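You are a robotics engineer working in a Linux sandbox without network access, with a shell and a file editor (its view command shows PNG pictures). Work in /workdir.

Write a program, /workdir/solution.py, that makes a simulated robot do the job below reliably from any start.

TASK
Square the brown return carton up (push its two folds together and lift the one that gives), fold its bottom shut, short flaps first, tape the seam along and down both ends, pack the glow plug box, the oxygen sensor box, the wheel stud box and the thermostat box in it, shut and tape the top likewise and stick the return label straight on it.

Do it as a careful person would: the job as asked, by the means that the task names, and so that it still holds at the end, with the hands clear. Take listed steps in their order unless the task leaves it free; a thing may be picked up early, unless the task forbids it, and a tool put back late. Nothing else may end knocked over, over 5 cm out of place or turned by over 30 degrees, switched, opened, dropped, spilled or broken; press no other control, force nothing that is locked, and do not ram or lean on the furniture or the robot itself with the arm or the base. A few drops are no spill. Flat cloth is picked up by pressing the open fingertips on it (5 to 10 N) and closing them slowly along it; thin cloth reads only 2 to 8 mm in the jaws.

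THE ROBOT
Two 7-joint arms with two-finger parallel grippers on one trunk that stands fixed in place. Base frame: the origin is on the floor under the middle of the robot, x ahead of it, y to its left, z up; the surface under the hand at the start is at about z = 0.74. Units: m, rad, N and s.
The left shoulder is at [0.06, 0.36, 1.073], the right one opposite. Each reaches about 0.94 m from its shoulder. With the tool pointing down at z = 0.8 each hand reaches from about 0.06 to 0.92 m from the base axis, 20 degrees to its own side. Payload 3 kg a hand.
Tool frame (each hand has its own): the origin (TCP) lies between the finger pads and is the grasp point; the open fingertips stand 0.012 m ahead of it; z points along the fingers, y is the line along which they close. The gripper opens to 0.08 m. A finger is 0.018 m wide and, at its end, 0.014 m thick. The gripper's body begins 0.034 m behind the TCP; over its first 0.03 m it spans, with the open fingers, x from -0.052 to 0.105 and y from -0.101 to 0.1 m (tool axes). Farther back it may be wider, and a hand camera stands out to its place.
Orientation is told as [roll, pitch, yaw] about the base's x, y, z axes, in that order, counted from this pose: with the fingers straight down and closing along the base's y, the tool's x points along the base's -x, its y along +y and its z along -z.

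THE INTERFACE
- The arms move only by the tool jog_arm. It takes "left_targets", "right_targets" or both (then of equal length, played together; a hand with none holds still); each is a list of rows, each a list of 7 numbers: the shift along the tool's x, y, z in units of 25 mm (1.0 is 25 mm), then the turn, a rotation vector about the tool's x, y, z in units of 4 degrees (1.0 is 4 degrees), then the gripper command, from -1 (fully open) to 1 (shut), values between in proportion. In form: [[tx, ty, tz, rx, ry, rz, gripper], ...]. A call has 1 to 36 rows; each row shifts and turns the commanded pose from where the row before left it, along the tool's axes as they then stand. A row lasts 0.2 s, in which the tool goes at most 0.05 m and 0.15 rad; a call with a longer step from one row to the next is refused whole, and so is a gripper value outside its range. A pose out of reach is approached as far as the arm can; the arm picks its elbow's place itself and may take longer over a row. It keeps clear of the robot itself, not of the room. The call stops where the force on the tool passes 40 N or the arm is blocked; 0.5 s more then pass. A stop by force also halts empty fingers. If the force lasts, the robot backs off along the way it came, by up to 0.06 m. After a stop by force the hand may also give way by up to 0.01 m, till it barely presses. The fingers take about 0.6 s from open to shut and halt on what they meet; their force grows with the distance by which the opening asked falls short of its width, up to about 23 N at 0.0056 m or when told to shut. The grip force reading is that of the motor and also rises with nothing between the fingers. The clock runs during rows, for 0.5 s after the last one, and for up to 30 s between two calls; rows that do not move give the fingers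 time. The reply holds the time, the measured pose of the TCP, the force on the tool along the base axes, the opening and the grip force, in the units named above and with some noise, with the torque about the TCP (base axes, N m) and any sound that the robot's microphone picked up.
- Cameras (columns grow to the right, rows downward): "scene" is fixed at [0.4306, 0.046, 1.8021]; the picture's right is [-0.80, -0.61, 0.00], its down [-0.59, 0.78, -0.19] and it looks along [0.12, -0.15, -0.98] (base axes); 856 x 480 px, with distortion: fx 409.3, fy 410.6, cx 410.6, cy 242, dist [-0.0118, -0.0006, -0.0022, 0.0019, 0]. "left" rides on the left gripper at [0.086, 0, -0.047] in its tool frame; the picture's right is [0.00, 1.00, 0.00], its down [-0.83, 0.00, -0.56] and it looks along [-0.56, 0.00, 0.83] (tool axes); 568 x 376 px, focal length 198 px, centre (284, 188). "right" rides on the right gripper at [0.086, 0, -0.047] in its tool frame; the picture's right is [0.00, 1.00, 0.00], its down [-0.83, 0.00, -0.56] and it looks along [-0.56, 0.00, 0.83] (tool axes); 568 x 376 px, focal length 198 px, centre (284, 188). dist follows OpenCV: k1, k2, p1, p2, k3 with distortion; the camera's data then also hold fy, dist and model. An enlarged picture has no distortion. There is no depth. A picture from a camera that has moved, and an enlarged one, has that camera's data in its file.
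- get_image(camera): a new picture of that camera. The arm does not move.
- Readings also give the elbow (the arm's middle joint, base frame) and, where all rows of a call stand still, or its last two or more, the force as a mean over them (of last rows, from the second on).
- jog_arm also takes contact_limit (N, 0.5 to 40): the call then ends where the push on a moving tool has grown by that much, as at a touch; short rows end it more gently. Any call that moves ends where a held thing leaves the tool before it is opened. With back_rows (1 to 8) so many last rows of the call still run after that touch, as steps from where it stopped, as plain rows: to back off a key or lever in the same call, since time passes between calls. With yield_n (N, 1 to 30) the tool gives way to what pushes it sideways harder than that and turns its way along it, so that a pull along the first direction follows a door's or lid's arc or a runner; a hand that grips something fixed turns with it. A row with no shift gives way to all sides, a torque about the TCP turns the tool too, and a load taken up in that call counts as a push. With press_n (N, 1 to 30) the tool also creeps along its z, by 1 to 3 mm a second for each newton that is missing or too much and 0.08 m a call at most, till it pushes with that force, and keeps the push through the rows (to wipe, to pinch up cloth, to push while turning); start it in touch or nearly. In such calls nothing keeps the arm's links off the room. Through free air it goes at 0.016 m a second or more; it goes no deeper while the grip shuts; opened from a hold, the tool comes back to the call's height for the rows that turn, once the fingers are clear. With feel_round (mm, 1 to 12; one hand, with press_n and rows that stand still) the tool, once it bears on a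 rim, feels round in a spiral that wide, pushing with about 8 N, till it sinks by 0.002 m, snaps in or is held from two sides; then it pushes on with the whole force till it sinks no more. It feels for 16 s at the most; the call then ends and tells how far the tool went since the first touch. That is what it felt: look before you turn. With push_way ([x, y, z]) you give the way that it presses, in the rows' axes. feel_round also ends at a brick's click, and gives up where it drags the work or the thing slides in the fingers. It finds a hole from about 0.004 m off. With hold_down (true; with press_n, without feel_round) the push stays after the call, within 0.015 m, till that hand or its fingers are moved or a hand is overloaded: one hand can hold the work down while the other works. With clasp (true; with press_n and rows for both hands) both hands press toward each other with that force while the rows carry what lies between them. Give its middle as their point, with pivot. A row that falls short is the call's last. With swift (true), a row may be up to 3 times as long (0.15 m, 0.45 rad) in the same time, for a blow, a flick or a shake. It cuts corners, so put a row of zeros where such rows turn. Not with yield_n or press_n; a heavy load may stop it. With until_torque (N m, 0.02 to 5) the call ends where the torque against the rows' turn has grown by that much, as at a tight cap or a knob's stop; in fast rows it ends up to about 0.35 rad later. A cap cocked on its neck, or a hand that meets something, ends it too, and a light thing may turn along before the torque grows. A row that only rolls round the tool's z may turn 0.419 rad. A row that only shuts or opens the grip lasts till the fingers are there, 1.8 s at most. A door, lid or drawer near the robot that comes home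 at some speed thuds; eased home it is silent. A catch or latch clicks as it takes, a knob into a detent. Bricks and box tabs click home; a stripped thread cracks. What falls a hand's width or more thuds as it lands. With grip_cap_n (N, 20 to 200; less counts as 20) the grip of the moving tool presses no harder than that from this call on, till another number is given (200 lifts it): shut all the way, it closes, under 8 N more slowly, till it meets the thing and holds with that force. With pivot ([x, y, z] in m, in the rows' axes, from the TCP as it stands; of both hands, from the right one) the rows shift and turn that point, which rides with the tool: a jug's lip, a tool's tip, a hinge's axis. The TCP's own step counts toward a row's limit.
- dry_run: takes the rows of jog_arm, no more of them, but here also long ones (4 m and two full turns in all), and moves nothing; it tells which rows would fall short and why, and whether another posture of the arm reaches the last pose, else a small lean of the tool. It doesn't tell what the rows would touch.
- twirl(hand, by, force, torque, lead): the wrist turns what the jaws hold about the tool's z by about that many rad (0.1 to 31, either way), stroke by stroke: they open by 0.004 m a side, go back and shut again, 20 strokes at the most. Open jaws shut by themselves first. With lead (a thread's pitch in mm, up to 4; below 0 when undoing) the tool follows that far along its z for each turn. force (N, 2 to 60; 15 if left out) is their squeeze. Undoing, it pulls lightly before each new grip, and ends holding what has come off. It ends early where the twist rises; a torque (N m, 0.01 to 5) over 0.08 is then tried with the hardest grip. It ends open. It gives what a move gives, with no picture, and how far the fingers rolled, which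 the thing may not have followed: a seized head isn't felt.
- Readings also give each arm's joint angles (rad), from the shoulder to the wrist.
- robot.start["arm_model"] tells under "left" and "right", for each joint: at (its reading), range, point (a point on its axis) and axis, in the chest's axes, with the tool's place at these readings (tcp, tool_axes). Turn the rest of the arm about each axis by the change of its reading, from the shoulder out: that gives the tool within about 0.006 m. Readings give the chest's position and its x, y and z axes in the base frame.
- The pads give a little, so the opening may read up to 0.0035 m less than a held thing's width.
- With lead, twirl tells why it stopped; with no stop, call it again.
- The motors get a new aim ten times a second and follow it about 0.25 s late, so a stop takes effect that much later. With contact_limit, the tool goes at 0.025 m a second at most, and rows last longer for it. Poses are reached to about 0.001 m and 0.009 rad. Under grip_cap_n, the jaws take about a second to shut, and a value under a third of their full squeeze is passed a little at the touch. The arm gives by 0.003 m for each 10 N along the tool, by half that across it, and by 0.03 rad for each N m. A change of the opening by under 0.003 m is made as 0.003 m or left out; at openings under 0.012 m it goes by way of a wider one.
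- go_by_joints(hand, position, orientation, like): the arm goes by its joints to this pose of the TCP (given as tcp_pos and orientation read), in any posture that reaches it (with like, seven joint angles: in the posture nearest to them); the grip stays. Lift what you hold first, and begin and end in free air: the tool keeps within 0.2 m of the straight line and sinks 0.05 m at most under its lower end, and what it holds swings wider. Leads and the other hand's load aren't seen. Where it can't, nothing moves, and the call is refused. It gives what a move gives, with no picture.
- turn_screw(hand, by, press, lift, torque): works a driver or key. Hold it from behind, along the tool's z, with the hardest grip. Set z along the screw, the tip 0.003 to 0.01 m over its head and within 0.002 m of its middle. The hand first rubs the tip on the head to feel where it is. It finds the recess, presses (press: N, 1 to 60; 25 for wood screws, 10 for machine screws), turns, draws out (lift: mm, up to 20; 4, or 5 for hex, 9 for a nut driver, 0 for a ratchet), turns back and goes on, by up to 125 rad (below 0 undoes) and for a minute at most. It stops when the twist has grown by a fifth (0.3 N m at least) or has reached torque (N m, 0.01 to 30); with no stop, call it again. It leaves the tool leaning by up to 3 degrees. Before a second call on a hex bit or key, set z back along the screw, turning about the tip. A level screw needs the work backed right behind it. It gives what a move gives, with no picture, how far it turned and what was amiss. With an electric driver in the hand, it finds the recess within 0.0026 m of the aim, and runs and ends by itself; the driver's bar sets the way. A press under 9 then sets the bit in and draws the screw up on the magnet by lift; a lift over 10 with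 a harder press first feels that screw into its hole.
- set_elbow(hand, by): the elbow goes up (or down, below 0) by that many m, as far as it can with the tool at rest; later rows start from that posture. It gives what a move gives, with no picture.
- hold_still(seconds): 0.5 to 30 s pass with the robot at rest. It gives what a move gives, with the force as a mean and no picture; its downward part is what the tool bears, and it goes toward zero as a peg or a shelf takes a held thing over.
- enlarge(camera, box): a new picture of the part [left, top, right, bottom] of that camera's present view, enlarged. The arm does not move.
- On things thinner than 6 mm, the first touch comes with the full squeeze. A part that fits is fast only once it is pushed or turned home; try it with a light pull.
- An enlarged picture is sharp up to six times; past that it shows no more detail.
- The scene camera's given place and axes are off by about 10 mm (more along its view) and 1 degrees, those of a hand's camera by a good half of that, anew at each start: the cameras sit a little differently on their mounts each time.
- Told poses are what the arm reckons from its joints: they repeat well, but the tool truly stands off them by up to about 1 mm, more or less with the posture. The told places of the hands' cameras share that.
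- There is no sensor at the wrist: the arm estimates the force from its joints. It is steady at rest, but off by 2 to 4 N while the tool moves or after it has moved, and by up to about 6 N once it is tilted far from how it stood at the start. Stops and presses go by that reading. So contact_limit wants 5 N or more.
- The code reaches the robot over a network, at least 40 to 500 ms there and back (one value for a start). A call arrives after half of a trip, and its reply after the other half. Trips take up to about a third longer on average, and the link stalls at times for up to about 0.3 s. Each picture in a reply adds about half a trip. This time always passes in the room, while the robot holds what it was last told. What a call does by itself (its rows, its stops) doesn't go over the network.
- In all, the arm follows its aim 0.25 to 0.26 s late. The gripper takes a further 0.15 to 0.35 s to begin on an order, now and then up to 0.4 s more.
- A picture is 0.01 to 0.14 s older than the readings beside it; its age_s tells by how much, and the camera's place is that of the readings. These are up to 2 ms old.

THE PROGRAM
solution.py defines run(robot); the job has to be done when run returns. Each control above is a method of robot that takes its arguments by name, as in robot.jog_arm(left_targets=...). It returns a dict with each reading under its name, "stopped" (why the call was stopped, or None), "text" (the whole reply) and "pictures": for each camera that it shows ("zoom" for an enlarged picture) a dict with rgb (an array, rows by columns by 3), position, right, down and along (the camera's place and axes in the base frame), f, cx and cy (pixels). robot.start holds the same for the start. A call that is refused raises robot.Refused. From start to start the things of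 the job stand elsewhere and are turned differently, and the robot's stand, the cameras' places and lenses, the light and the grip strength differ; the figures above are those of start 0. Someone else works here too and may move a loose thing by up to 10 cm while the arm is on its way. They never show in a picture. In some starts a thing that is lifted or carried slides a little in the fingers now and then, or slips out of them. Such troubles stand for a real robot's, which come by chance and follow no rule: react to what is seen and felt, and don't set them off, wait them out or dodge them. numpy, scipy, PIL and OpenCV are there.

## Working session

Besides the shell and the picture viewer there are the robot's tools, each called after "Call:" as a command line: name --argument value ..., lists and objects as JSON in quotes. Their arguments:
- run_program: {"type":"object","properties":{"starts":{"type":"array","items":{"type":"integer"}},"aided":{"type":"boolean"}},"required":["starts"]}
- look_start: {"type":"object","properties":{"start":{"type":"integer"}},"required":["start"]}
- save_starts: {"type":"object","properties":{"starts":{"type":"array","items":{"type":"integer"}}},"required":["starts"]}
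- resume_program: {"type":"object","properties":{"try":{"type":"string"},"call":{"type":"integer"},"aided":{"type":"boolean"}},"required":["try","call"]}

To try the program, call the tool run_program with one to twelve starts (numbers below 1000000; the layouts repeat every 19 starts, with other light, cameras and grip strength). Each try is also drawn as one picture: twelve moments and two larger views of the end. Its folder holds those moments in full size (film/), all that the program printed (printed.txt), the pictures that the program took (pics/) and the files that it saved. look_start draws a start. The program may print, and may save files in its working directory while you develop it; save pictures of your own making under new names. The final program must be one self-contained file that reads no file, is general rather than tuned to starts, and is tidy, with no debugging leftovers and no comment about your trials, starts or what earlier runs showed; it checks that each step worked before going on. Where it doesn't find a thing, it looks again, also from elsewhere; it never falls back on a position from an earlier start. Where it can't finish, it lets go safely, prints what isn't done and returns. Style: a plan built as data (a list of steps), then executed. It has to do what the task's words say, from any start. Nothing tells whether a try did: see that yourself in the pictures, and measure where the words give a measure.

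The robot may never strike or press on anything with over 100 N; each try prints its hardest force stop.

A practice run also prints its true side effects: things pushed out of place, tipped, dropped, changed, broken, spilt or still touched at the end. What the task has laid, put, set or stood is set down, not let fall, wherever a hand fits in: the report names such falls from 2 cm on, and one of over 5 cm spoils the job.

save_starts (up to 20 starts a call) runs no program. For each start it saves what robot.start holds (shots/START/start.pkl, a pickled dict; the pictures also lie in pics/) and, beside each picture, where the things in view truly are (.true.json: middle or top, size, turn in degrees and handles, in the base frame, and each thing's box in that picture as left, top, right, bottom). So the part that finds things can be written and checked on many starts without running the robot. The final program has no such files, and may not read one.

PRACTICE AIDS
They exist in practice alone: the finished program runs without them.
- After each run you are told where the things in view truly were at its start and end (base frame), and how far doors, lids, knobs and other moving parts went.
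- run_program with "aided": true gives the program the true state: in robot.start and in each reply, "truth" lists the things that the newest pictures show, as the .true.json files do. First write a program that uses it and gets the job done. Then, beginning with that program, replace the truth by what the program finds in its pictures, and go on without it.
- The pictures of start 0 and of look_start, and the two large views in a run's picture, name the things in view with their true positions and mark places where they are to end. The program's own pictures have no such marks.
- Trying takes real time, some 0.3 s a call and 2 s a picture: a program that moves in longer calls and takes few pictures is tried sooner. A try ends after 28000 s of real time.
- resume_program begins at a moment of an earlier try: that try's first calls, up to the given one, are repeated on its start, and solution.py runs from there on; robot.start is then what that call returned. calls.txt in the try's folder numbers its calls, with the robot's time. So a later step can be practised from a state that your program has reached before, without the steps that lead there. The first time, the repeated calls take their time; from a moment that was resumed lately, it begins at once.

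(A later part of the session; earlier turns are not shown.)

```bash
cd /workdir/src && cat c_2layout.py c_3carton.py
```

```text
# ---------------------------------------------------------------- where to work

ORIGIN = Frame((0, 0), 0)
STATION_X, STATION_Y = (0.485, 0.645), (-0.25, -0.15)


def sheet(x0, x1, y0, y1, z):
    return lattice(np.linspace(x0, x1, 12), np.linspace(y0, y1, 16), [z])


def low_points(poses, *more):
    """The points of the hands at these poses about the origin, and more, that are low enough to meet something."""
    points = np.vstack([ORIGIN.local(hand_points(pose)) for pose in poses] + list(more))
    return points[(points[:, 2] < 0.11) | (points[:, 0] > 0.15)]


def squaring_sweep():
    poses = [pose for stage in ((2, -0.008), (30,), (60,), (95,)) for pose in squaring_poses(ORIGIN, *stage)]
    poses += [rolled_pose(ORIGIN.shifted(0, -SHIFT - 0.01), WIDTH, 0, pinch_pose(0.05, back)) for back in (0, 0.04)]
    return low_points(poses, sheet(-0.14, 0.14, -0.315, 0.135, 0))


def station_sweep():
    poses = [rolled_pose(ORIGIN, MIDDLE_TO_FLAP_END, 0, clasp_pose(hand, off)) for hand in SIDE for off in (0, 0.02)]
    poses += [splay_pose(ORIGIN, hand, kind, -SPLAY[kind][hand]) for hand in SIDE for kind in SPLAY]
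    return low_points(poses, sheet(-0.1, 0.1, -0.135, 0.135, 0), sheet(-0.175, 0.175, -0.21, 0.21, RIM['top'] - 0.015))


def closing_sweep():
    rim = RIM['top']
    poses = [folding_pose(ORIGIN, hand, kind, rim, angle) for hand in SIDE for kind in SPLAY for angle in (-60, -30, 0, 30)]
    poses += [gun_pose(ORIGIN, LENGTH + y, rim + z, 70) for y, z in ((0.006, -0.045), (0.03, -0.045), (0.07, 0))]
    return low_points(poses + [seam_pose(ORIGIN, rim)], sheet(-0.03, 0.03, LENGTH, LENGTH + 0.2, rim - 0.06))


def laying_sweep():
    poses = [rolled_pose(ORIGIN, WIDTH + off, 90, clasp_pose(hand, off)) for hand in SIDE for off in (0, 0.012)]
    poses += [rolled_pose(ORIGIN, WIDTH, 0, pinch_pose(0.05, back)) for back in (0, 0.04)]
    return low_points(poses, sheet(-0.14, 0.06, -0.135, 0.135, 0))


def room_for(points, blocks):
    return min(block.distance(points) for block in blocks)


def in_the_way(job, points):
    return [name for name, box in job.boxes.items() if box.distance(points) < 0.014]


def sliding_sweep(blank, goal):
    return np.vstack([blank.toward(goal, share).place(sheet(-0.136, 0.136, -0.29, 0.12, 0)) for share in (0.25, 0.5, 0.75)])


def rolling_sweep(goal, station):
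    tube = goal.shifted(0, -SHIFT - 0.01)
    return np.vstack([tube.toward(station.shifted(-0.1, 0), share).place(sheet(-0.14, 0.14, -0.13, 0.13, 0)) for share in (0.3, 0.6)])


def crowding(lying):
    """How much too near the left wrist comes to the right arm's foot when it takes the lying carton there."""
    return max(0, 0.21 - np.linalg.norm((lying.at(-0.36, LENGTH) - SHOULDER['right'])[:2]))


def choose_station(job):
    """The spot for the standing carton: in reach of both arms, well on the table and clear of the fixtures."""
    sweep, closing, fixtures = station_sweep(), closing_sweep(), job.fixtures()

    def merit(station):
        points = station.place(sweep)
        room = min(room_for(points, fixtures), room_for(station.place(closing), fixtures), 0.025)
        far = np.linalg.norm((station.o - SHOULDER['left'])[:2])
        return (room - 2 * max(0, far - 0.775) - 2 * max(0, job.front + 0.125 - station.o[0])
                - 0.06 * np.linalg.norm(station.o[:2] - [0.58, -0.2]) - 0.001 * len(in_the_way(job, points)))

    spots = lattice(np.linspace(*STATION_X, 17), np.linspace(*STATION_Y, 9), [0])
    return max((Frame(spot, np.interp(spot[0], [0.48, 0.525, 0.56], [1, 2, 7])) for spot in spots), key=merit)


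def choose_lying_place(job):
    """The spot near the station where the carton rests halfway through being turned over."""
    sweep, fixtures = laying_sweep(), job.fixtures()

    def merit(place):
        return (min(room_for(place.place(sweep), fixtures), 0.022) - max(0, job.front + 0.1 - place.o[0]) - crowding(place)
                - 0.05 * np.linalg.norm(job.station.local(place.o) - [0.03, 0, 0]) - 0.0002 * abs(place.yaw - job.station.yaw))

    offsets = lattice(np.linspace(-0.03, 0.06, 7), np.linspace(-0.04, 0.06, 6), [-15, -10, -5, 0, 5, 10])
    return max((job.station.shifted(*offset) for offset in offsets), key=merit)


def choose_blank_goal(job):
    """The spot near the station where there is room to square the carton up."""
    sweep, fixtures = squaring_sweep(), job.fixtures()

    def merit(goal):
        points = np.vstack([goal.place(sweep), rolling_sweep(goal, job.station)])
        room = min(room_for(points, fixtures), room_for(sliding_sweep(job.blank, goal), fixtures) + 0.015, 0.022)
        reach = reach_room('left', squaring_poses(goal, 95)[0])
        off = job.station.local(goal.o)[:2] - [0.01, 0.09]
        return (room - max(0, 0.02 - reach) - max(0, job.front + 0.11 - goal.at(0, -0.1)[0]) - crowding(goal.shifted(0, -SHIFT))
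                - 0.05 * np.linalg.norm(off) - 0.0002 * abs(goal.yaw - job.station.yaw) - 0.002 * len(in_the_way(job, points)))

    offsets = lattice(np.linspace(-0.09, 0.09, 10), np.linspace(-0.04, 0.18, 12), [-20, -15, -10, -5, 0, 5, 10])
    return max((job.station.shifted(*offset) for offset in offsets), key=merit)


def lay_out_work(job):
    job.station = choose_station(job)
    job.blank_goal, job.lying_place = choose_blank_goal(job), choose_lying_place(job)
    log('station', np.round(job.station.o[:2], 3), 'goal', np.round(job.station.local(job.blank_goal.o)[:2], 2), round(job.blank_goal.yaw), 'lying', np.round(job.station.local(job.lying_place.o)[:2], 2), round(job.lying_place.yaw))


def whole_sweep(job):
    """All the room that the work on the carton still needs."""
    sweeps = [job.station.place(station_sweep()), job.lying_place.place(laying_sweep())]
    if job.state in ('flat', 'tube'):
        sweeps += [job.blank_goal.place(squaring_sweep()), sliding_sweep(job.blank, job.blank_goal), rolling_sweep(job.blank_goal, job.station)]
    return np.vstack(sweeps)


def open_carton(frame):
    return [Block(frame, (2 * WIDTH, 0.38, 0.17)), Block(frame, (0.32, 2 * LENGTH, 0.17))]


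def grasp_merit(grasp, others):
    if wrist_room('left', grasp) < 15 or reach_room('left', grasp) < 0.01:
        return -1.0
    return min(clearance([grasp, grasp.raised(0.02)], others), 0.014 - 0.018 * abs(grasp.R[2, 1])) + 1e-5 * wrist_room('left', grasp)


def best_grasp(box, others, *styles):
    """The grasp of a box that leaves the most room to the others, and that room."""
    grasps = [grasp for style in styles for grasp in box_grasps(box, *style)]
    merits = [grasp_merit(grasp, others) for grasp in grasps]
    return grasps[int(np.argmax(merits))], max(merits)


def free_spot(job, name, grasp, sweep):
    """A place near a box where it is out of the way and can be taken up again, and the hand's pose there."""
    box, others = job.boxes[name], job.things(name)
    spots = lattice(np.arange(max(job.front + 0.065, 0.33), 0.9, 0.02), np.arange(-0.1, job.ends['left'] - 0.055, 0.02), [0, 45, -45, 90, -90])
    spots = sorted(spots, key=lambda spot: np.linalg.norm(spot[:2] - box.frame.o[:2]) + 0.0005 * abs(spot[2]))
    for margin, (x, y, yaw) in product((0.028, 0.017), spots):
        there = Block(Frame((x, y), box.frame.yaw + yaw), box.size)
        if x > job.front + 0.42 or there.distance(sweep) < margin or min(there.gap_to(other) for other in others) < 1.25 * margin:
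            continue
        pose = there.frame.pose(box.frame.local(grasp.p), box.frame.R.T @ grasp.R, grasp.gap)
        if grasp_merit(pose, others) > 0.008 and best_grasp(there, others + open_carton(job.station), BERTHS[name][:2])[1] > 0.011:
            return there, pose
    raise Trouble(f'there is no free place for the {name}')


def next_to_move(job, sweep):
    """The box to move next, if any is in the way or stands too close to be taken for packing."""
    names = list(job.boxes)
    cramped = [name for k, name in enumerate(names)
               if best_grasp(job.boxes[name], job.things(*names[:k + 1]) + open_carton(job.station), BERTHS[name][:2])[1] < 0.007]
    wanted = in_the_way(job, sweep) + cramped
    if not wanted:
        return None
    room = {name: best_grasp(box, job.things(name), *ANY_GRASP)[1] for name, box in job.boxes.items()}
    name = max(wanted, key=lambda name: (min(room[name], 0.005), job.boxes[name].frame.o[1]))
    if room[name] < 0.003:
        neighbours = [other for other in names if other != name and room[other] > 0.003 and job.boxes[other].gap_to(job.boxes[name]) < 0.06]
        return min(neighbours, key=lambda other: job.boxes[other].gap_to(job.boxes[name]), default=name)
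    return name


# ---------------------------------------------------------------- shaping the carton

def both(make, values):
    return {hand: [make(hand, v) for v in values] for hand in SIDE}


def lift_hands(job, by, *hands):
    job.arms.move(**{hand: job.arms.aim[hand].raised(by) for hand in hands or SIDE})


def bear_down(job, force, most, *hands):
    """Lowers the hands till each presses with about that force; gives how far each went."""
    arms, sunk = job.arms, dict.fromkeys(hands, 0.0)
    free = {hand: arms.force(hand)[2] for hand in hands}
    while True:
        missing = {hand: force - arms.force(hand)[2] + free[hand] for hand in hands}
        steps = {hand: min(0.003, lack / 3500) for hand, lack in missing.items() if lack > 2}
        if not steps:
            return sunk
        sunk = {hand: sunk[hand] + steps.get(hand, 0) for hand in hands}
        if max(sunk.values()) > most:
            raise Trouble('there is nothing firm under the fingers')
        arms.move(**{hand: arms.aim[hand].raised(-step) for hand, step in steps.items()})


def slide_blank(job):
    """Presses both hands on the flat carton and draws it to where it is to be squared up."""
    arms, goal = job.arms, job.blank_goal
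    for _ in range(3):
        blank = job.blank
        if np.linalg.norm(blank.o - goal.o) < 0.01 and abs(blank.yaw - goal.yaw) < 2.5:
            return
        lean = next((lean for lean in (0, 10, 20) if reach_room('left', sliding_pose(blank, 'left', 0, lean)) > 0.02), 30)
        arms.travel(0.18, **{hand: sliding_pose(blank, hand, 0.04, lean) for hand in SIDE})
        arms.move(**{hand: sliding_pose(blank, hand, 0.018, lean) for hand in SIDE}, step=0.008)
        sunk = bear_down(job, 12, 0.02, *SIDE)
        say(job, f'press {np.round(list(sunk.values()), 3)}')
        arms.move(**both(lambda hand, k: sliding_pose(blank.toward(goal, k), hand, 0.018 - sunk[hand], lean), (0.25, 0.5, 0.75, 1)),
                  step=0.012, swing=0.04)
        lift_hands(job, 0.06)
        locate_blank(job)
    raise Trouble('the flat carton does not follow the hands')


def square_up(job):
    """Pushes the two folds together, lifts the right one, and bends the tube past square so that it stays open."""
    slide_blank(job)
    arms, blank = job.arms, job.blank
    job.carton = blank.shifted(0, -SHIFT - 0.01)
    left, right = squaring_poses(blank, 2, -0.008)
    arms.travel(0.16, left=left.raised(0.04), right=right.raised(0.04))
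    arms.move(left, right.at_height(0.014), step=0.01, contact_limit=10)
    arms.move(*map(list, zip(*(squaring_poses(blank, *stage) for stage in PUSHING))), step=0.004)
    for stage in LIFTING:
        if not arms.move(*squaring_poses(blank, *stage), step=0.006, must=False):
            arms.move(*squaring_poses(blank, *stage), step=0.003)
        log(np.int32(np.round([*arms.force('left')[1:], *arms.force('right')[1:]])), end='')
    for press in (-0.03, -0.008, -0.004, -0.001, 0.002, 0.005):
        arms.move(right=hook_pose(blank, 95, press), step=0.004)
        if arms.force('right')[2] > 8:
            break
    say(job, f'hook{press}')
    away = arms.aim['left'].moved(blank.R @ [0, 0.05, 0.07])
    arms.move(left=[away, away.moved(blank.R @ [0, 0.17, 0.13])], step=0.025)
    arms.move(right=[hook_pose(blank, angle, press) for angle in (105, 115, 125, 132)], step=0.012)
    say(job, 'over', ['right'])
    arms.wait(6)
    arms.move(right=[hook_pose(blank, angle, press - 0.003) for angle in (125, 115, 105, 95)] + [hook_pose(blank, 85, -0.012)], step=0.015)
    arms.move(right=arms.aim['right'].moved(blank.R @ [0, -0.06, 0.03]))


def quarter_roll(job, grips, below, ahead, goal, drawn_by):
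    """Rolls the held carton a quarter turn over its far edge, which is drawn to its place by that angle."""
    edges = job.carton.shifted(ahead, 0), goal.shifted(-below, 0)

    def at(hand, angle, lift):
        frame = edges[0].toward(edges[1], min(1, angle / drawn_by)).shifted(below * sin(angle) - ahead * cos(angle), 0)
        return rolled_pose(frame, below * cos(angle) + ahead * sin(angle) + lift, angle, grips[hand])

    job.arms.move(**{hand: [at(hand, angle, 0.004) for angle in range(0, 91, 10)] for hand in grips}, step=0.012, swing=0.07)
    job.carton = goal
    job.arms.move(**{hand: at(hand, 90, -0.001) for hand in grips}, step=0.003)
    say(job, 'down', list(grips))


def stand_up(job, ahead):
    """Takes the lying carton by a near short flap and stands it on the station with that end up."""
    arms = job.arms

    def at(gap, back):
        return rolled_pose(job.carton, WIDTH, 0, pinch_pose(gap, back))

    park(job, 'right')
    arms.travel(0.27, left=Pose(at(0.05, 0.06).at_height(0.25).p, job.carton.R @ upright(180, 45), 0.05))
    arms.move(left=[at(0.05, 0.04).raised(0.06), at(0.05, 0.035)])
    arms.move(left=at(0.05, 0.0), step=0.012)
    arms.move(left=at(0.0, 0.0), grip_cap_n=FIRM)
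    say(job, 'pinch', ['left'])
    if not 0.0015 < arms.gap('left') < 0.007:
        raise Trouble('the flap is not between the fingers')
    goal = job.station.shifted(-0.008, 0, -3) if job.state == 'tube' else job.station.shifted(0, 0, 3.5)
    quarter_roll(job, {'left': pinch_pose(0.0)}, WIDTH, ahead, goal, 50)
    for back in (0.0, 0.06):
        arms.move(left=rolled_pose(job.carton, ahead, 90, pinch_pose(0.04, back)), step=0.02)
    arms.straighten('left')


def lay_down(job):
    """Clasps the end walls of the standing carton and lays it down with its open end toward the robot."""
    arms = job.arms

    def at(hand, off, lift=0.0):
        return rolled_pose(job.carton, MIDDLE_TO_FLAP_END + lift, 0, clasp_pose(hand, off))

    arms.travel(0.26, **{hand: at(hand, 0.04, 0.06) for hand in SIDE})
    arms.move(**both(at, (0.02,)))
    arms.move(**both(at, (0.002, -0.005)), step=0.005)
    say(job, 'clasp')
    if (arms.force('left') - arms.force('right')) @ job.carton.R[:, 1] < 6:
        raise Trouble('the carton is not between the hands')
    quarter_roll(job, {hand: clasp_pose(hand, -0.005) for hand in SIDE}, MIDDLE_TO_FLAP_END, WIDTH, job.lying_place, 90)
    arms.move(**both(lambda hand, off: rolled_pose(job.carton, WIDTH, 90, clasp_pose(hand, off)), (0.003, 0.012)), step=0.005)
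    arms.move(**{hand: rolled_pose(job.carton, WIDTH + 0.06, 90, clasp_pose(hand, 0.05)) for hand in SIDE})
    arms.straighten(*SIDE)


def true_up(job, end):
    """Turns the standing carton back onto the station, if need be, by closing in on both end walls."""
    arms, (ahead, aside, _) = job.arms, job.station.local(job.carton.o)
    if abs(job.carton.yaw - job.station.yaw) < 5 and abs(aside) < 0.015:
        return
    goal = job.station.shifted(ahead, 0)

    def at(frame, off, z=RIM[end] - 0.025):
        return {hand: seam_pose(frame, z, side * (LENGTH + 0.008 + off), 25 * side) for hand, side in SIDE.items()}

    arms.travel(RIM[end] + 0.12, **at(job.carton, 0.025, RIM[end] + 0.03))
    arms.move(**at(job.carton, 0.012), step=0.02)
    for off in (0.005, 0.0, 0.015):
        arms.move(**at(goal, off), step=0.005, swing=0.04)
    leave_flaps(job)
    job.carton = goal
    see_carton(job, job.state)


def way_under(pose):
    """The way in along the fingers to a pose at a flap."""
    return [pose.moved(pose.R[:, 2] * -0.06), pose]


def come_to_flaps(job, rim, poses):
    job.arms.travel(rim + 0.15, **{hand: way_under(pose)[0] for hand, pose in poses.items()})
    job.arms.move(**poses, step=0.025)


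def leave_flaps(job, *hands):
    job.arms.move(**{hand: within_reach(hand, job.arms.aim[hand].moved(job.carton.R @ [0, 0.06 * SIDE[hand], 0.09])) for hand in hands or SIDE})


def fold_short_flaps(job, end, start, depth, seconds):
    """Bends both short flaps in, so far and so long that they spring back only a little."""
    arms, rim = job.arms, RIM[end]

    def at(hand, angle):
        return folding_pose(job.carton, hand, 'short', rim, angle)

    come_to_flaps(job, rim, {hand: at(hand, start) for hand in SIDE})
    arms.move(**both(at, np.linspace(start, depth, 13)), step=0.01)
    say(job, 'short')
    arms.wait(seconds)
    arms.move(**both(at, (depth - 15, 90, 70, 50)), step=0.01)
    leave_flaps(job)


def fold_long_bottom_flaps(job):
    true_up(job, 'bottom')
    arms, rim = job.arms, RIM['bottom']

    def at(hand, angle):
        return folding_pose(job.carton, hand, 'long', rim, angle)

    come_to_flaps(job, rim, {hand: at(hand, -25) for hand in SIDE})
    arms.move(**both(at, (-10, 5, 20, 40, 60, 75, 90)), step=0.01)
    say(job, 'long')
    arms.wait(8)
    arms.move(**both(at, (70, 45, 35)), step=0.012)
    leave_flaps(job)


def top_flap_poses(carton, hand, *angles):
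    return [folding_pose(carton, hand, 'long', RIM['top'], angle, *{'left': (0.015, -8), 'right': (0.04, LONG_PITCH)}[hand]) for angle in angles]


def fold_far_top_flap(job):
    """The left hand keeps the short flaps down till the far long flap lies on them."""
    true_up(job, 'top')
    arms, carton, rim = job.arms, job.carton, RIM['top']
    under, = top_flap_poses(carton, 'right', -54)
    arms.travel(0.25, left=keeper_pose(carton, 0.24), right=within_reach('right', under.moved(carton.R @ [0, -0.14, 0.1])))
    arms.move(left=keeper_pose(carton.shifted(0.014, 0), 0.17), step=0.02)
    arms.move(left=[keeper_pose(carton.shifted(x, 0), rim + z) for x, z in ((0.014, 0.036), (0.005, 0.016), (0.001, -0.004))], step=0.008)
    snap(job, show=('carton',))
    arms.move(right=way_under(under), step=0.02)
    arms.move(right=top_flap_poses(carton, 'right', *range(-45, 76, 10)), step=0.01)
    say(job, 'far80')
    way_out = (-0.016, 0.005, 0.135, 8), (-0.02, 0.02, 0.162, 15), (-0.05, 0.05, 0.195, 15), (-0.06, 0.14, 0.23, 10)
    arms.move(left=[keeper_pose(carton.shifted(x, y), z, roll) for x, y, z, roll in way_out], step=0.02)
    arms.move(right=top_flap_poses(carton, 'right', 90), step=0.006)
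    arms.wait(3)
    arms.move(right=top_flap_poses(carton, 'right', 70, 45, 25), step=0.012)
    leave_flaps(job, 'right')


def fold_near_top_flap(job):
    """The right hand presses the far flap shut, and with it the short ones, while the left folds the near one."""
    arms, carton = job.arms, job.carton
    (under,), (far, *shutting) = top_flap_poses(carton, 'left', -64), top_flap_poses(carton, 'right', 25, 45, 70, 90)
    come_to_flaps(job, RIM['top'], {'right': far})
    arms.move(right=shutting + [shutting[-1].raised(-0.01)], step=0.008)
    arms.travel(0.22, left=under.moved(carton.R @ [-0.025, 0.14, 0.03]))
    arms.move(left=[under.moved(carton.R @ [-0.01, 0.04, 0]), under], step=0.02)
    arms.move(left=top_flap_poses(carton, 'left', *range(-50, 101, 10)), step=0.01)
    say(job, 'near')
    arms.wait(6)
    arms.move(**{hand: top_flap_poses(carton, hand, 70, 45, 25) for hand in SIDE}, step=0.012)
    leave_flaps(job)


def splay_flaps(job):
    """Bends the top flaps outward, to give the hand room for packing."""
    arms = job.arms
    for kind, far in SPLAY.items():
        def at(hand, angle):
            return splay_pose(job.carton, hand, kind, max(angle, -far[hand]))

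        arms.travel(0.25, **{hand: at(hand, 15).raised(0.06) for hand in SIDE})
        arms.move(**both(at, (15,)), step=0.02)
        arms.move(**both(at, (0, -15, -30, -45, -60, -78, -100)), step=0.01, contact_limit=22)
        say(job, 'splay')
        arms.wait(2)
        arms.move(**both(at, (-55, -35, -20)), step=0.012)
        leave_flaps(job)
```

```bash
cd /workdir && cat dev/OV dev/A; ls runs | tail -14; dev/OV 2>&1 | cut -c1-220 | head -150
```

```text
#!/bin/bash
cd /workdir; dev/LL | grep -E "^#####|TROUBLE|END|SLID|MOVED|REFUSED|!|^label|Error|_gun|from home|by joints" | grep -vE "heard: snap|TROUBLE a (move|swing)|MOVED red" | sed 's/ out of reach, approached as far as the arm can//;s/(1 is at the shoulder)//;s/ by as much as was asked//;s/!jog_arm //;s/see tape gun  from home//;s/  */ /g' | cut -c1-130
#!/bin/bash
# A run call before after : log lines around a call number
f=$(ls -d /workdir/runs/*_start$1 | tail -1)/log.txt
n=$(awk -v c=$2 '{ if (match($0,/^#[0-9]+/)) { v=substr($0,2,RLENGTH-1)+0; if (v>=c) {print NR; exit} } }' $f)
echo "--- $1"; sed -n "$((n-${3:-4}>0?n-${3:-4}:1)),$((n+${4:-4}))p" $f | grep -v "^TROUBLE a" | sed 's/, /,/g' | cut -c1-${W:-210}
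100_start10
100_start13
100_start5
100_start8
101_start164
101_start165
101_start166
101_start167
101_start168
101_start169
101_start170
101_start179
101_start182
101_start196
##### 101_start164
#81 stopped in row 1 (left hand): the held thing left the tool
TROUBLE the roller does not meet the carton where it should
#276 heard: thud | stopped in row 4 (right hand): the held thing left the tool
#277 heard: thud, thud, thud
#286 !dry_run right hand would fall short: row 2, 3, 4, 5, 6 (row 2: joint 5, 6 at its end ; short by 0.019 m and 0.349 rad; anoth
 by joints right
#287 right hand: row 4 (row 4: joint 5, 6 at its end ; short by 0.018 m and 0.017 rad)
TROUBLE the tape gun is nowhere to be seen
TROUBLE the tape gun is nowhere to be seen
TROUBLE the tape gun is nowhere to be seen
TROUBLE the tape gun is nowhere to be seen
RuntimeError: TIRED
END 410 t=605
##### 101_start165
TROUBLE INJECTED bottom 2: the held thing left the tool
#264 stopped in row 10 (right hand): F passed its limit at 49 N (hand on the other arm)
#274 heard: thud, thud
TROUBLE the tape gun is nowhere to be seen
TROUBLE the tape gun is nowhere to be seen
TROUBLE the tape gun is nowhere to be seen
TROUBLE the tape gun is nowhere to be seen
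RuntimeError: TIRED
END 460 t=687
##### 101_start166
#58 stopped in row 4 (left hand): the held thing left the tool
#104 stopped in row 6 (left hand): F changed
#246 stopped in row 15 (left hand): F passed its limit at 40 N 
#255 !dry_run right hand would fall short: row 1, 2, 3, 4, 5, 6 (row 1: joint 5, 6 at its end ; short by 0.009 m and 0.0 rad; anot
 by joints right
#256 right hand: row 2 (row 2: joint 5, 6 at its end ; short by 0.008 m and 0.0 rad)
 REFUSED go_by_joints it found no way there; nothing moved
TROUBLE the right hand finds no way to its goal
#260 right hand: row 2 (row 2: joint 5, 6 at its end ; short by 0.018 m and 0.017 rad)
#262 right hand: row 1 (row 1: joint 5, 6 at its end ; short by 0.011 m and 0.017 rad)
#268 !dry_run right hand would fall short: row 2, 3, 4, 5, 6 (row 2: joint 5, 6 at its end ; short by 0.013 m and 0.297 rad; anoth
 by joints right
#269 right hand: row 1 (row 1: joint 5, 6 at its end ; short by 0.018 m and 0.017 rad)
 REFUSED go_by_joints it found no way there; nothing moved
TROUBLE the right hand finds no way to its goal
#273 right hand: row 2 (row 2: joint 5, 6 at its end ; short by 0.018 m and 0.017 rad)
#275 right hand: row 1 (row 1: joint 5, 6 at its end ; short by 0.011 m and 0.017 rad)
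#283 !dry_run right hand would fall short: row 2, 3, 4, 5, 6 (row 2: joint 5, 6 at its end ; short by 0.017 m and 0.297 rad; anoth
 by joints right
#284 right hand: row 1 (row 1: joint 5, 6 at its end ; short by 0.018 m and 0.017 rad)
 REFUSED go_by_joints it found no way there; nothing moved
TROUBLE the right hand finds no way to its goal
#288 right hand: row 1 (row 1: joint 5, 6 at its end ; short by 0.008 m and 0.0 rad)
#290 right hand: row 1 (row 1: joint 5, 6 at its end ; short by 0.009 m and 0.017 rad)
#296 !dry_run right hand would fall short: row 2, 3, 4, 5, 6 (row 2: joint 5, 6 at its end ; short by 0.02 m and 0.314 rad; anothe
 by joints right
#297 right hand: row 1 (row 1: joint 5, 6 at its end ; short by 0.018 m and 0.017 rad)
 REFUSED go_by_joints it found no way there; nothing moved
TROUBLE the right hand finds no way to its goal
RuntimeError: TIRED
END 299 t=415
##### 101_start167
#382 MOVED glow plug box [ -8 -28 0] -1
TROUBLE there is no room to take the glow plug box
TROUBLE INJECTED top 3: the held thing left the tool
#703 [-84 131 44] yaw 95 tilt 93 ('err', [1, 1, -4], 90)
 tip_gun
#734 [-2 35 27] yaw -39 tilt 0 ('err', [1, 0, -1], 0)
 carry_gun_home
#765 [ 2 0 26] yaw 10 tilt 0 ('err', [2, 0, -2], 0)
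label (array([-1., 2., 0.]), np.float64(0.2))
END 860 t=1454
##### 101_start168
#286 !hold_still heard: thud
TROUBLE INJECTED bottom 2: the held thing left the tool
TROUBLE the tape gun is nowhere to be seen
TROUBLE the tape gun is nowhere to be seen
TROUBLE the tape gun is nowhere to be seen
TROUBLE the tape gun is nowhere to be seen
RuntimeError: TIRED
END 414 t=589
##### 101_start169
TROUBLE INJECTED bottom 1: the held thing left the tool
#219 !dry_run right hand would fall short: row 3, 4, 5, 6 (row 3: joint 5, 6 at its end ; short by 0.008 m and 0.209 rad; another 
 by joints right
#240 [-81 17 47] yaw 103 tilt 93 ('err', [0, 1, -1], 90)
 tip_gun
#246 stopped in row 4 (right hand): the held thing left the tool
#274 [-82 17 46] yaw 103 tilt 92 ('err', [1, 1, -2], 90)
 tip_gun
#282 stopped in row 10 (right hand): the held thing left the tool
#312 [ 65 125 27] yaw 112 tilt 5 ('err', [1, 0, -1], 0)
 nudge_gun
#342 [-31 28 27] yaw 112 tilt 5 ('err', [2, 0, -1], 0)
 carry_gun_home
#371 [ 4 1 27] yaw 1 tilt 0 ('err', [1, 0, -1], 0)
#656 heard: thud | stopped in row 14 (left hand): the held thing left the tool
TROUBLE there is no room to take the thermostat box
TROUBLE there is no room to take the thermostat box
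TROUBLE there is no room to take the thermostat box
TROUBLE there is no room to take the thermostat box
RuntimeError: TIRED
END 739 t=1208
##### 101_start170
#57 stopped in row 1 (left hand): the held thing left the tool
#188 MOVED carton [ 3 -12 0] -1
TROUBLE INJECTED top 1: the held thing left the tool
#603 !dry_run right hand would fall short: row 3, 4, 5, 6 (row 3: joint 5, 6 at its end ; short by 0.007 m and 0.175 rad; another 
 by joints right
#624 [-131 150 85] yaw 97 tilt 95 ('err', [2, 1, -1], 90)
 tip_gun
#655 [19 22 29] yaw -47 tilt 1 ('err', [1, 0, 0], 0)
 carry_gun_home
#686 [ 2 0 28] yaw 7 tilt 1 ('err', [1, 0, 0], 0)
#724 stopped in row 5 (right hand): the held thing left the tool
#754 [ -9 -18 28] yaw 18 tilt 1 ('err', [1, 0, 0], 0)
 carry_gun_home
#783 [ 3 0 28] yaw 7 tilt 1 ('err', [1, 0, 0], 0)
#876 stopped in row 22 (right hand): the held thing left the tool
#906 [-185 580 73] yaw 84 tilt 92 ('err', [1, 0, 0], 90)
 nudge_gun
#937 [-118 569 75] yaw 77 tilt 92 ('err', [1, 0, -1], 90)
 nudge_gun
TROUBLE the hand does not get at the tape gun
#965 [-115 568 75] yaw 76 tilt 100 ('err', [4, 0, -1], 90)
 nudge_gun
TROUBLE the hand does not get at the tape gun
#993 [-118 569 75] yaw 77 tilt 92 ('err', [1, 0, -1], 90)
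 nudge_gun
TROUBLE the hand does not get at the tape gun
#1023 [-118 569 75] yaw 77 tilt 92 ('err', [0, 0, -1], 90)
 nudge_gun
TROUBLE the hand does not get at the tape gun
RuntimeError: TIRED
END 1025 t=1620
##### 101_start179
#89 heard: thud | stopped in row 9 (left hand): the held thing left the tool
TROUBLE the thermostat box was not where it had been seen
TROUBLE INJECTED bottom 1: the held thing left the tool
#309 !dry_run right hand would fall short: row 3, 4, 5, 6 (row 3: joint 5, 6 at its end ; short by 0.007 m and 0.175 rad; another 
 by joints right
#330 [-29 4 47] yaw 110 tilt 92 ('err', [0, 1, -1], 90)
 tip_gun
#361 [-6 34 28] yaw -36 tilt 1 ('err', [1, 0, 0], 0)
 carry_gun_home
#392 [ 2 0 27] yaw 13 tilt 1 ('err', [1, 0, -1], 0)
label (array([7., 2., 0.]), np.float64(-0.1))
END 922 t=1681
##### 101_start182
TROUBLE INJECTED bottom 1: the held thing left the tool
#215 !dry_run right hand would fall short: row 3, 4, 5, 6 (row 3: joint 5, 6 at its end ; short by 0.006 m and 0.14 rad; another p
 by joints right
#236 [-60 45 86] yaw 90 tilt 93 ('err', [1, 0, 0], 90)
 nudge_gun
TROUBLE there is nothing firm under the fingers
```

```bash
cd /workdir && dev/A 164 270 10 8; dev/A 166 246 8 3; grep -n "TROUBLE the roller" -B8 -A3 runs/101_start196/log.txt | cut -c1-200 | head -30; ls runs/101_start164/*.png runs/101_start196/*.png runs/101_start166/*.png; sed -n 236,247p runs/101_start166/calls.txt | cut -c1-200
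```

```text
--- 164
#205   bottom half shut: [2. 1.] 0 skew -1 err [ 0. -0.] -0.7 | lbf=85 lw=89 rbf=91 fits ['0.931','*0.982']
== 6 fold the long bottom flaps RESUME 208 t=325.6
#214 t=340 long | l e=[-1,-1,7] F=[3,-3,10] g=79.9 | r e=[-2,0,5] F=[-2,-3,10] g=79.9 @@ [0.8,0.6,0.1,1.8,-1.1,0.3,0.3] [0.0,0.7,0.1,1.4,0.3,1.5,-1.5]
#220   bottom folded: [2. 1.] 1 skew -1 err [ 2. -0.] -0.4 | bbf=48 fbf=48 lbf=88 lw=89 rbf=91 fits ['0.877','*0.972']
== 7 tape the bottom RESUME 223 t=361.4
#242 t=393 grip | r e=[0,1,1] F=[-2,-2,4] g=22.1/43 @@ [-1.2,1.2,0.8,1.6,-0.8,0.6,-0.6]
#255 t=409 hold | l e=[1,0,11] F=[1,1,20] g=78.7 @@ [0.7,0.4,0.0,1.9,0.9,0.5,-1.5]
#258 t=416 beside | r e=[-1,1,-1] F=[-3,-2,-5] g=21.4/43 @@ [-1.7,1.3,1.2,2.0,-2.2,-0.3,-1.6]
  wall d=17.5 F=1.8 False
TROUBLE the roller does not meet the carton where it should
#274   S trouble272 bbf=90 carton=[-91,0,136]/-82/90 fbf=90 lbf=90 lw=89 rbf=91 red=[15,-346,236]/121/80
#276   !jog_arm heard: thud | stopped in row 4 (right hand): the held thing left the tool
#277   !jog_arm heard: thud,thud,thud
#286   !dry_run right hand would fall short: row 2,3,4,5,6 (row 2: joint 5,6 at its end (1 is at the shoulder); short by 0.019 m and 0.349 rad; another posture of the arm reaches the last pose)
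   by joints right
#287   !jog_arm right hand out of reach,approached as far as the arm can: row 4 (row 4: joint 5,6 at its end (1 is at the shoulder); short by 0.018 m and 0.017 rad)
#290 t=460 set down | r e=[0,0,0] F=[-2,-1,0] g=0.0 @@ [-0.7,0.9,0.3,1.6,0.2,0.4,-1.2]
TROUBLE the tape gun is nowhere to be seen
#318   S trouble316 bbf=53 carton=[-90,6,136]/-82/90 fbf=53 lbf=88 lw=89 rbf=91
--- 166
#187 t=263 short | l e=[0,-2,3] F=[1,-2,3] g=80.0 | r e=[-1,2,1] F=[-2,6,5] g=80.0 @@ [0.1,0.5,0.6,2.1,0.4,0.3,0.4] [-0.2,0.3,0.1,2.1,0.6,0.9,-0.7]
#193   bottom half shut: [2. 5.] 2 skew -2 err [ 1. -2.] -0.3 | lbf=86 lw=89 rbf=91 fits ['0.932','*0.978']
== 6 fold the long bottom flaps RESUME 196 t=285.0
#202 t=297 long | l e=[-1,-2,7] F=[-3,-2,9] g=80.0 | r e=[0,0,3] F=[3,2,6] g=80.0 @@ [0.9,0.5,0.0,1.9,-1.1,0.3,0.3] [0.0,0.7,0.2,1.4,0.3,1.5,-1.5]
#208   bottom folded: [7. 6.] 2 skew -2 err [ 3. -1.] -0.5 | bbf=51 fbf=46 lbf=88 lw=89 rbf=91 fits ['*0.980','0.863']
== 7 tape the bottom RESUME 211 t=317.7
#232 t=351 grip | r e=[0,0,1] F=[-2,0,3] g=21.8/39 @@ [-1.1,0.9,0.7,2.0,-1.0,0.3,-0.1]
#244 t=366 hold | l e=[2,0,11] F=[1,3,20] g=78.8 @@ [0.5,0.4,0.2,2.0,0.9,0.4,-1.5]
#246   !jog_arm stopped in row 15 (left hand): F passed its limit at 40 N 
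#248   S trouble246 bbf=85 carton=[-106,8,137]/-89/90 fbf=86 lbf=90 lw=92 rbf=91 red=[13,-263,141]/87/47
#255   !dry_run right hand would fall short: row 1,2,3,4,5,6 (row 1: joint 5,6 at its end (1 is at the shoulder); short by 0.009 m and 0.0 rad; another posture of the arm reaches the last pose)
106-#668 t=1284 set down | r e=[0,0,0] F=[-1,0,-3] g=22.1/36 @@ [-0.0, 0.5, -0.5, 2.5, 1.8, 0.4, -2.2]
107-   gun fit 0.86 0.0258
108-#690   see tape gun  from home [ 1  0 28] yaw 6 tilt 1 ('err', [1, 0, 0], 0)
109-#693   top folded: [  4. -10.] 0 skew 3 err [ 3. -2.] -0.5 | btf=51 ftf=53 ltf=88 lw=89 rtf=88 fits ['*0.973', '0.958']
110-#714 t=1356 grip | r e=[0,0,-1] F=[-2,2,1] g=22.1/36 @@ [-1.7, 0.7, 0.7, 2.5, -1.7, 0.1, 0.4]
111-#726 t=1374 hold | l e=[2,0,8] F=[-4,3,16] g=79.2 @@ [0.9, 0.6, 0.0, 2.0, 1.2, 0.4, -1.8]
112-#729 t=1383 beside | r e=[0,-2,0] F=[-4,-2,-3] g=22.1/36 @@ [-2.1, 1.5, 1.1, 2.2, -2.4, -0.3, -1.7]
113-  wall d=5.0 F=6.7 False
114:TROUBLE the roller does not meet the carton where it should
115-#740   S trouble738 bbf=90 btf=90 carton=[84,7,52]/-88/90 fbf=90 ftf=90 glow=[2,79,21]/6/0 lbf=90 ltf=90 lw=89 oxygen=[-7,-76,30]/179/0 red=[1,-317,127]/98/87 thermostat=[42,6,28]/-88/0 wheel=[-25
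116-#742   !jog_arm heard: snap
117-   astray {'left': array([-4., -3., -7.])}
runs/101_start164/fail.png
runs/101_start164/film.png
runs/101_start164/trouble272.png
runs/101_start164/trouble316.png
runs/101_start164/trouble346.png
runs/101_start164/trouble376.png
runs/101_start164/trouble81.png
runs/101_start166/fail.png
runs/101_start166/film.png
runs/101_start166/trouble246.png
runs/101_start166/trouble256.png
runs/101_start166/trouble269.png
runs/101_start166/trouble284.png
runs/101_start166/trouble58.png
runs/101_start196/fail.png
runs/101_start196/film.png
runs/101_start196/trouble436.png
runs/101_start196/trouble465.png
runs/101_start196/trouble597.png
runs/101_start196/trouble738.png
runs/101_start196/trouble751.png
runs/101_start196/trouble764.png
runs/101_start196/trouble777.png
236 357.9 s set_elbow
237 360.2 s jog_arm
238 361.0 s jog_arm
239 361.8 s jog_arm
240 362.5 s jog_arm
241 363.3 s jog_arm
242 364.1 s jog_arm
243 364.8 s jog_arm
244 365.6 s jog_arm
245 365.7 s dry_run
246 369.1 s jog_arm
247 369.2 s get_image
```

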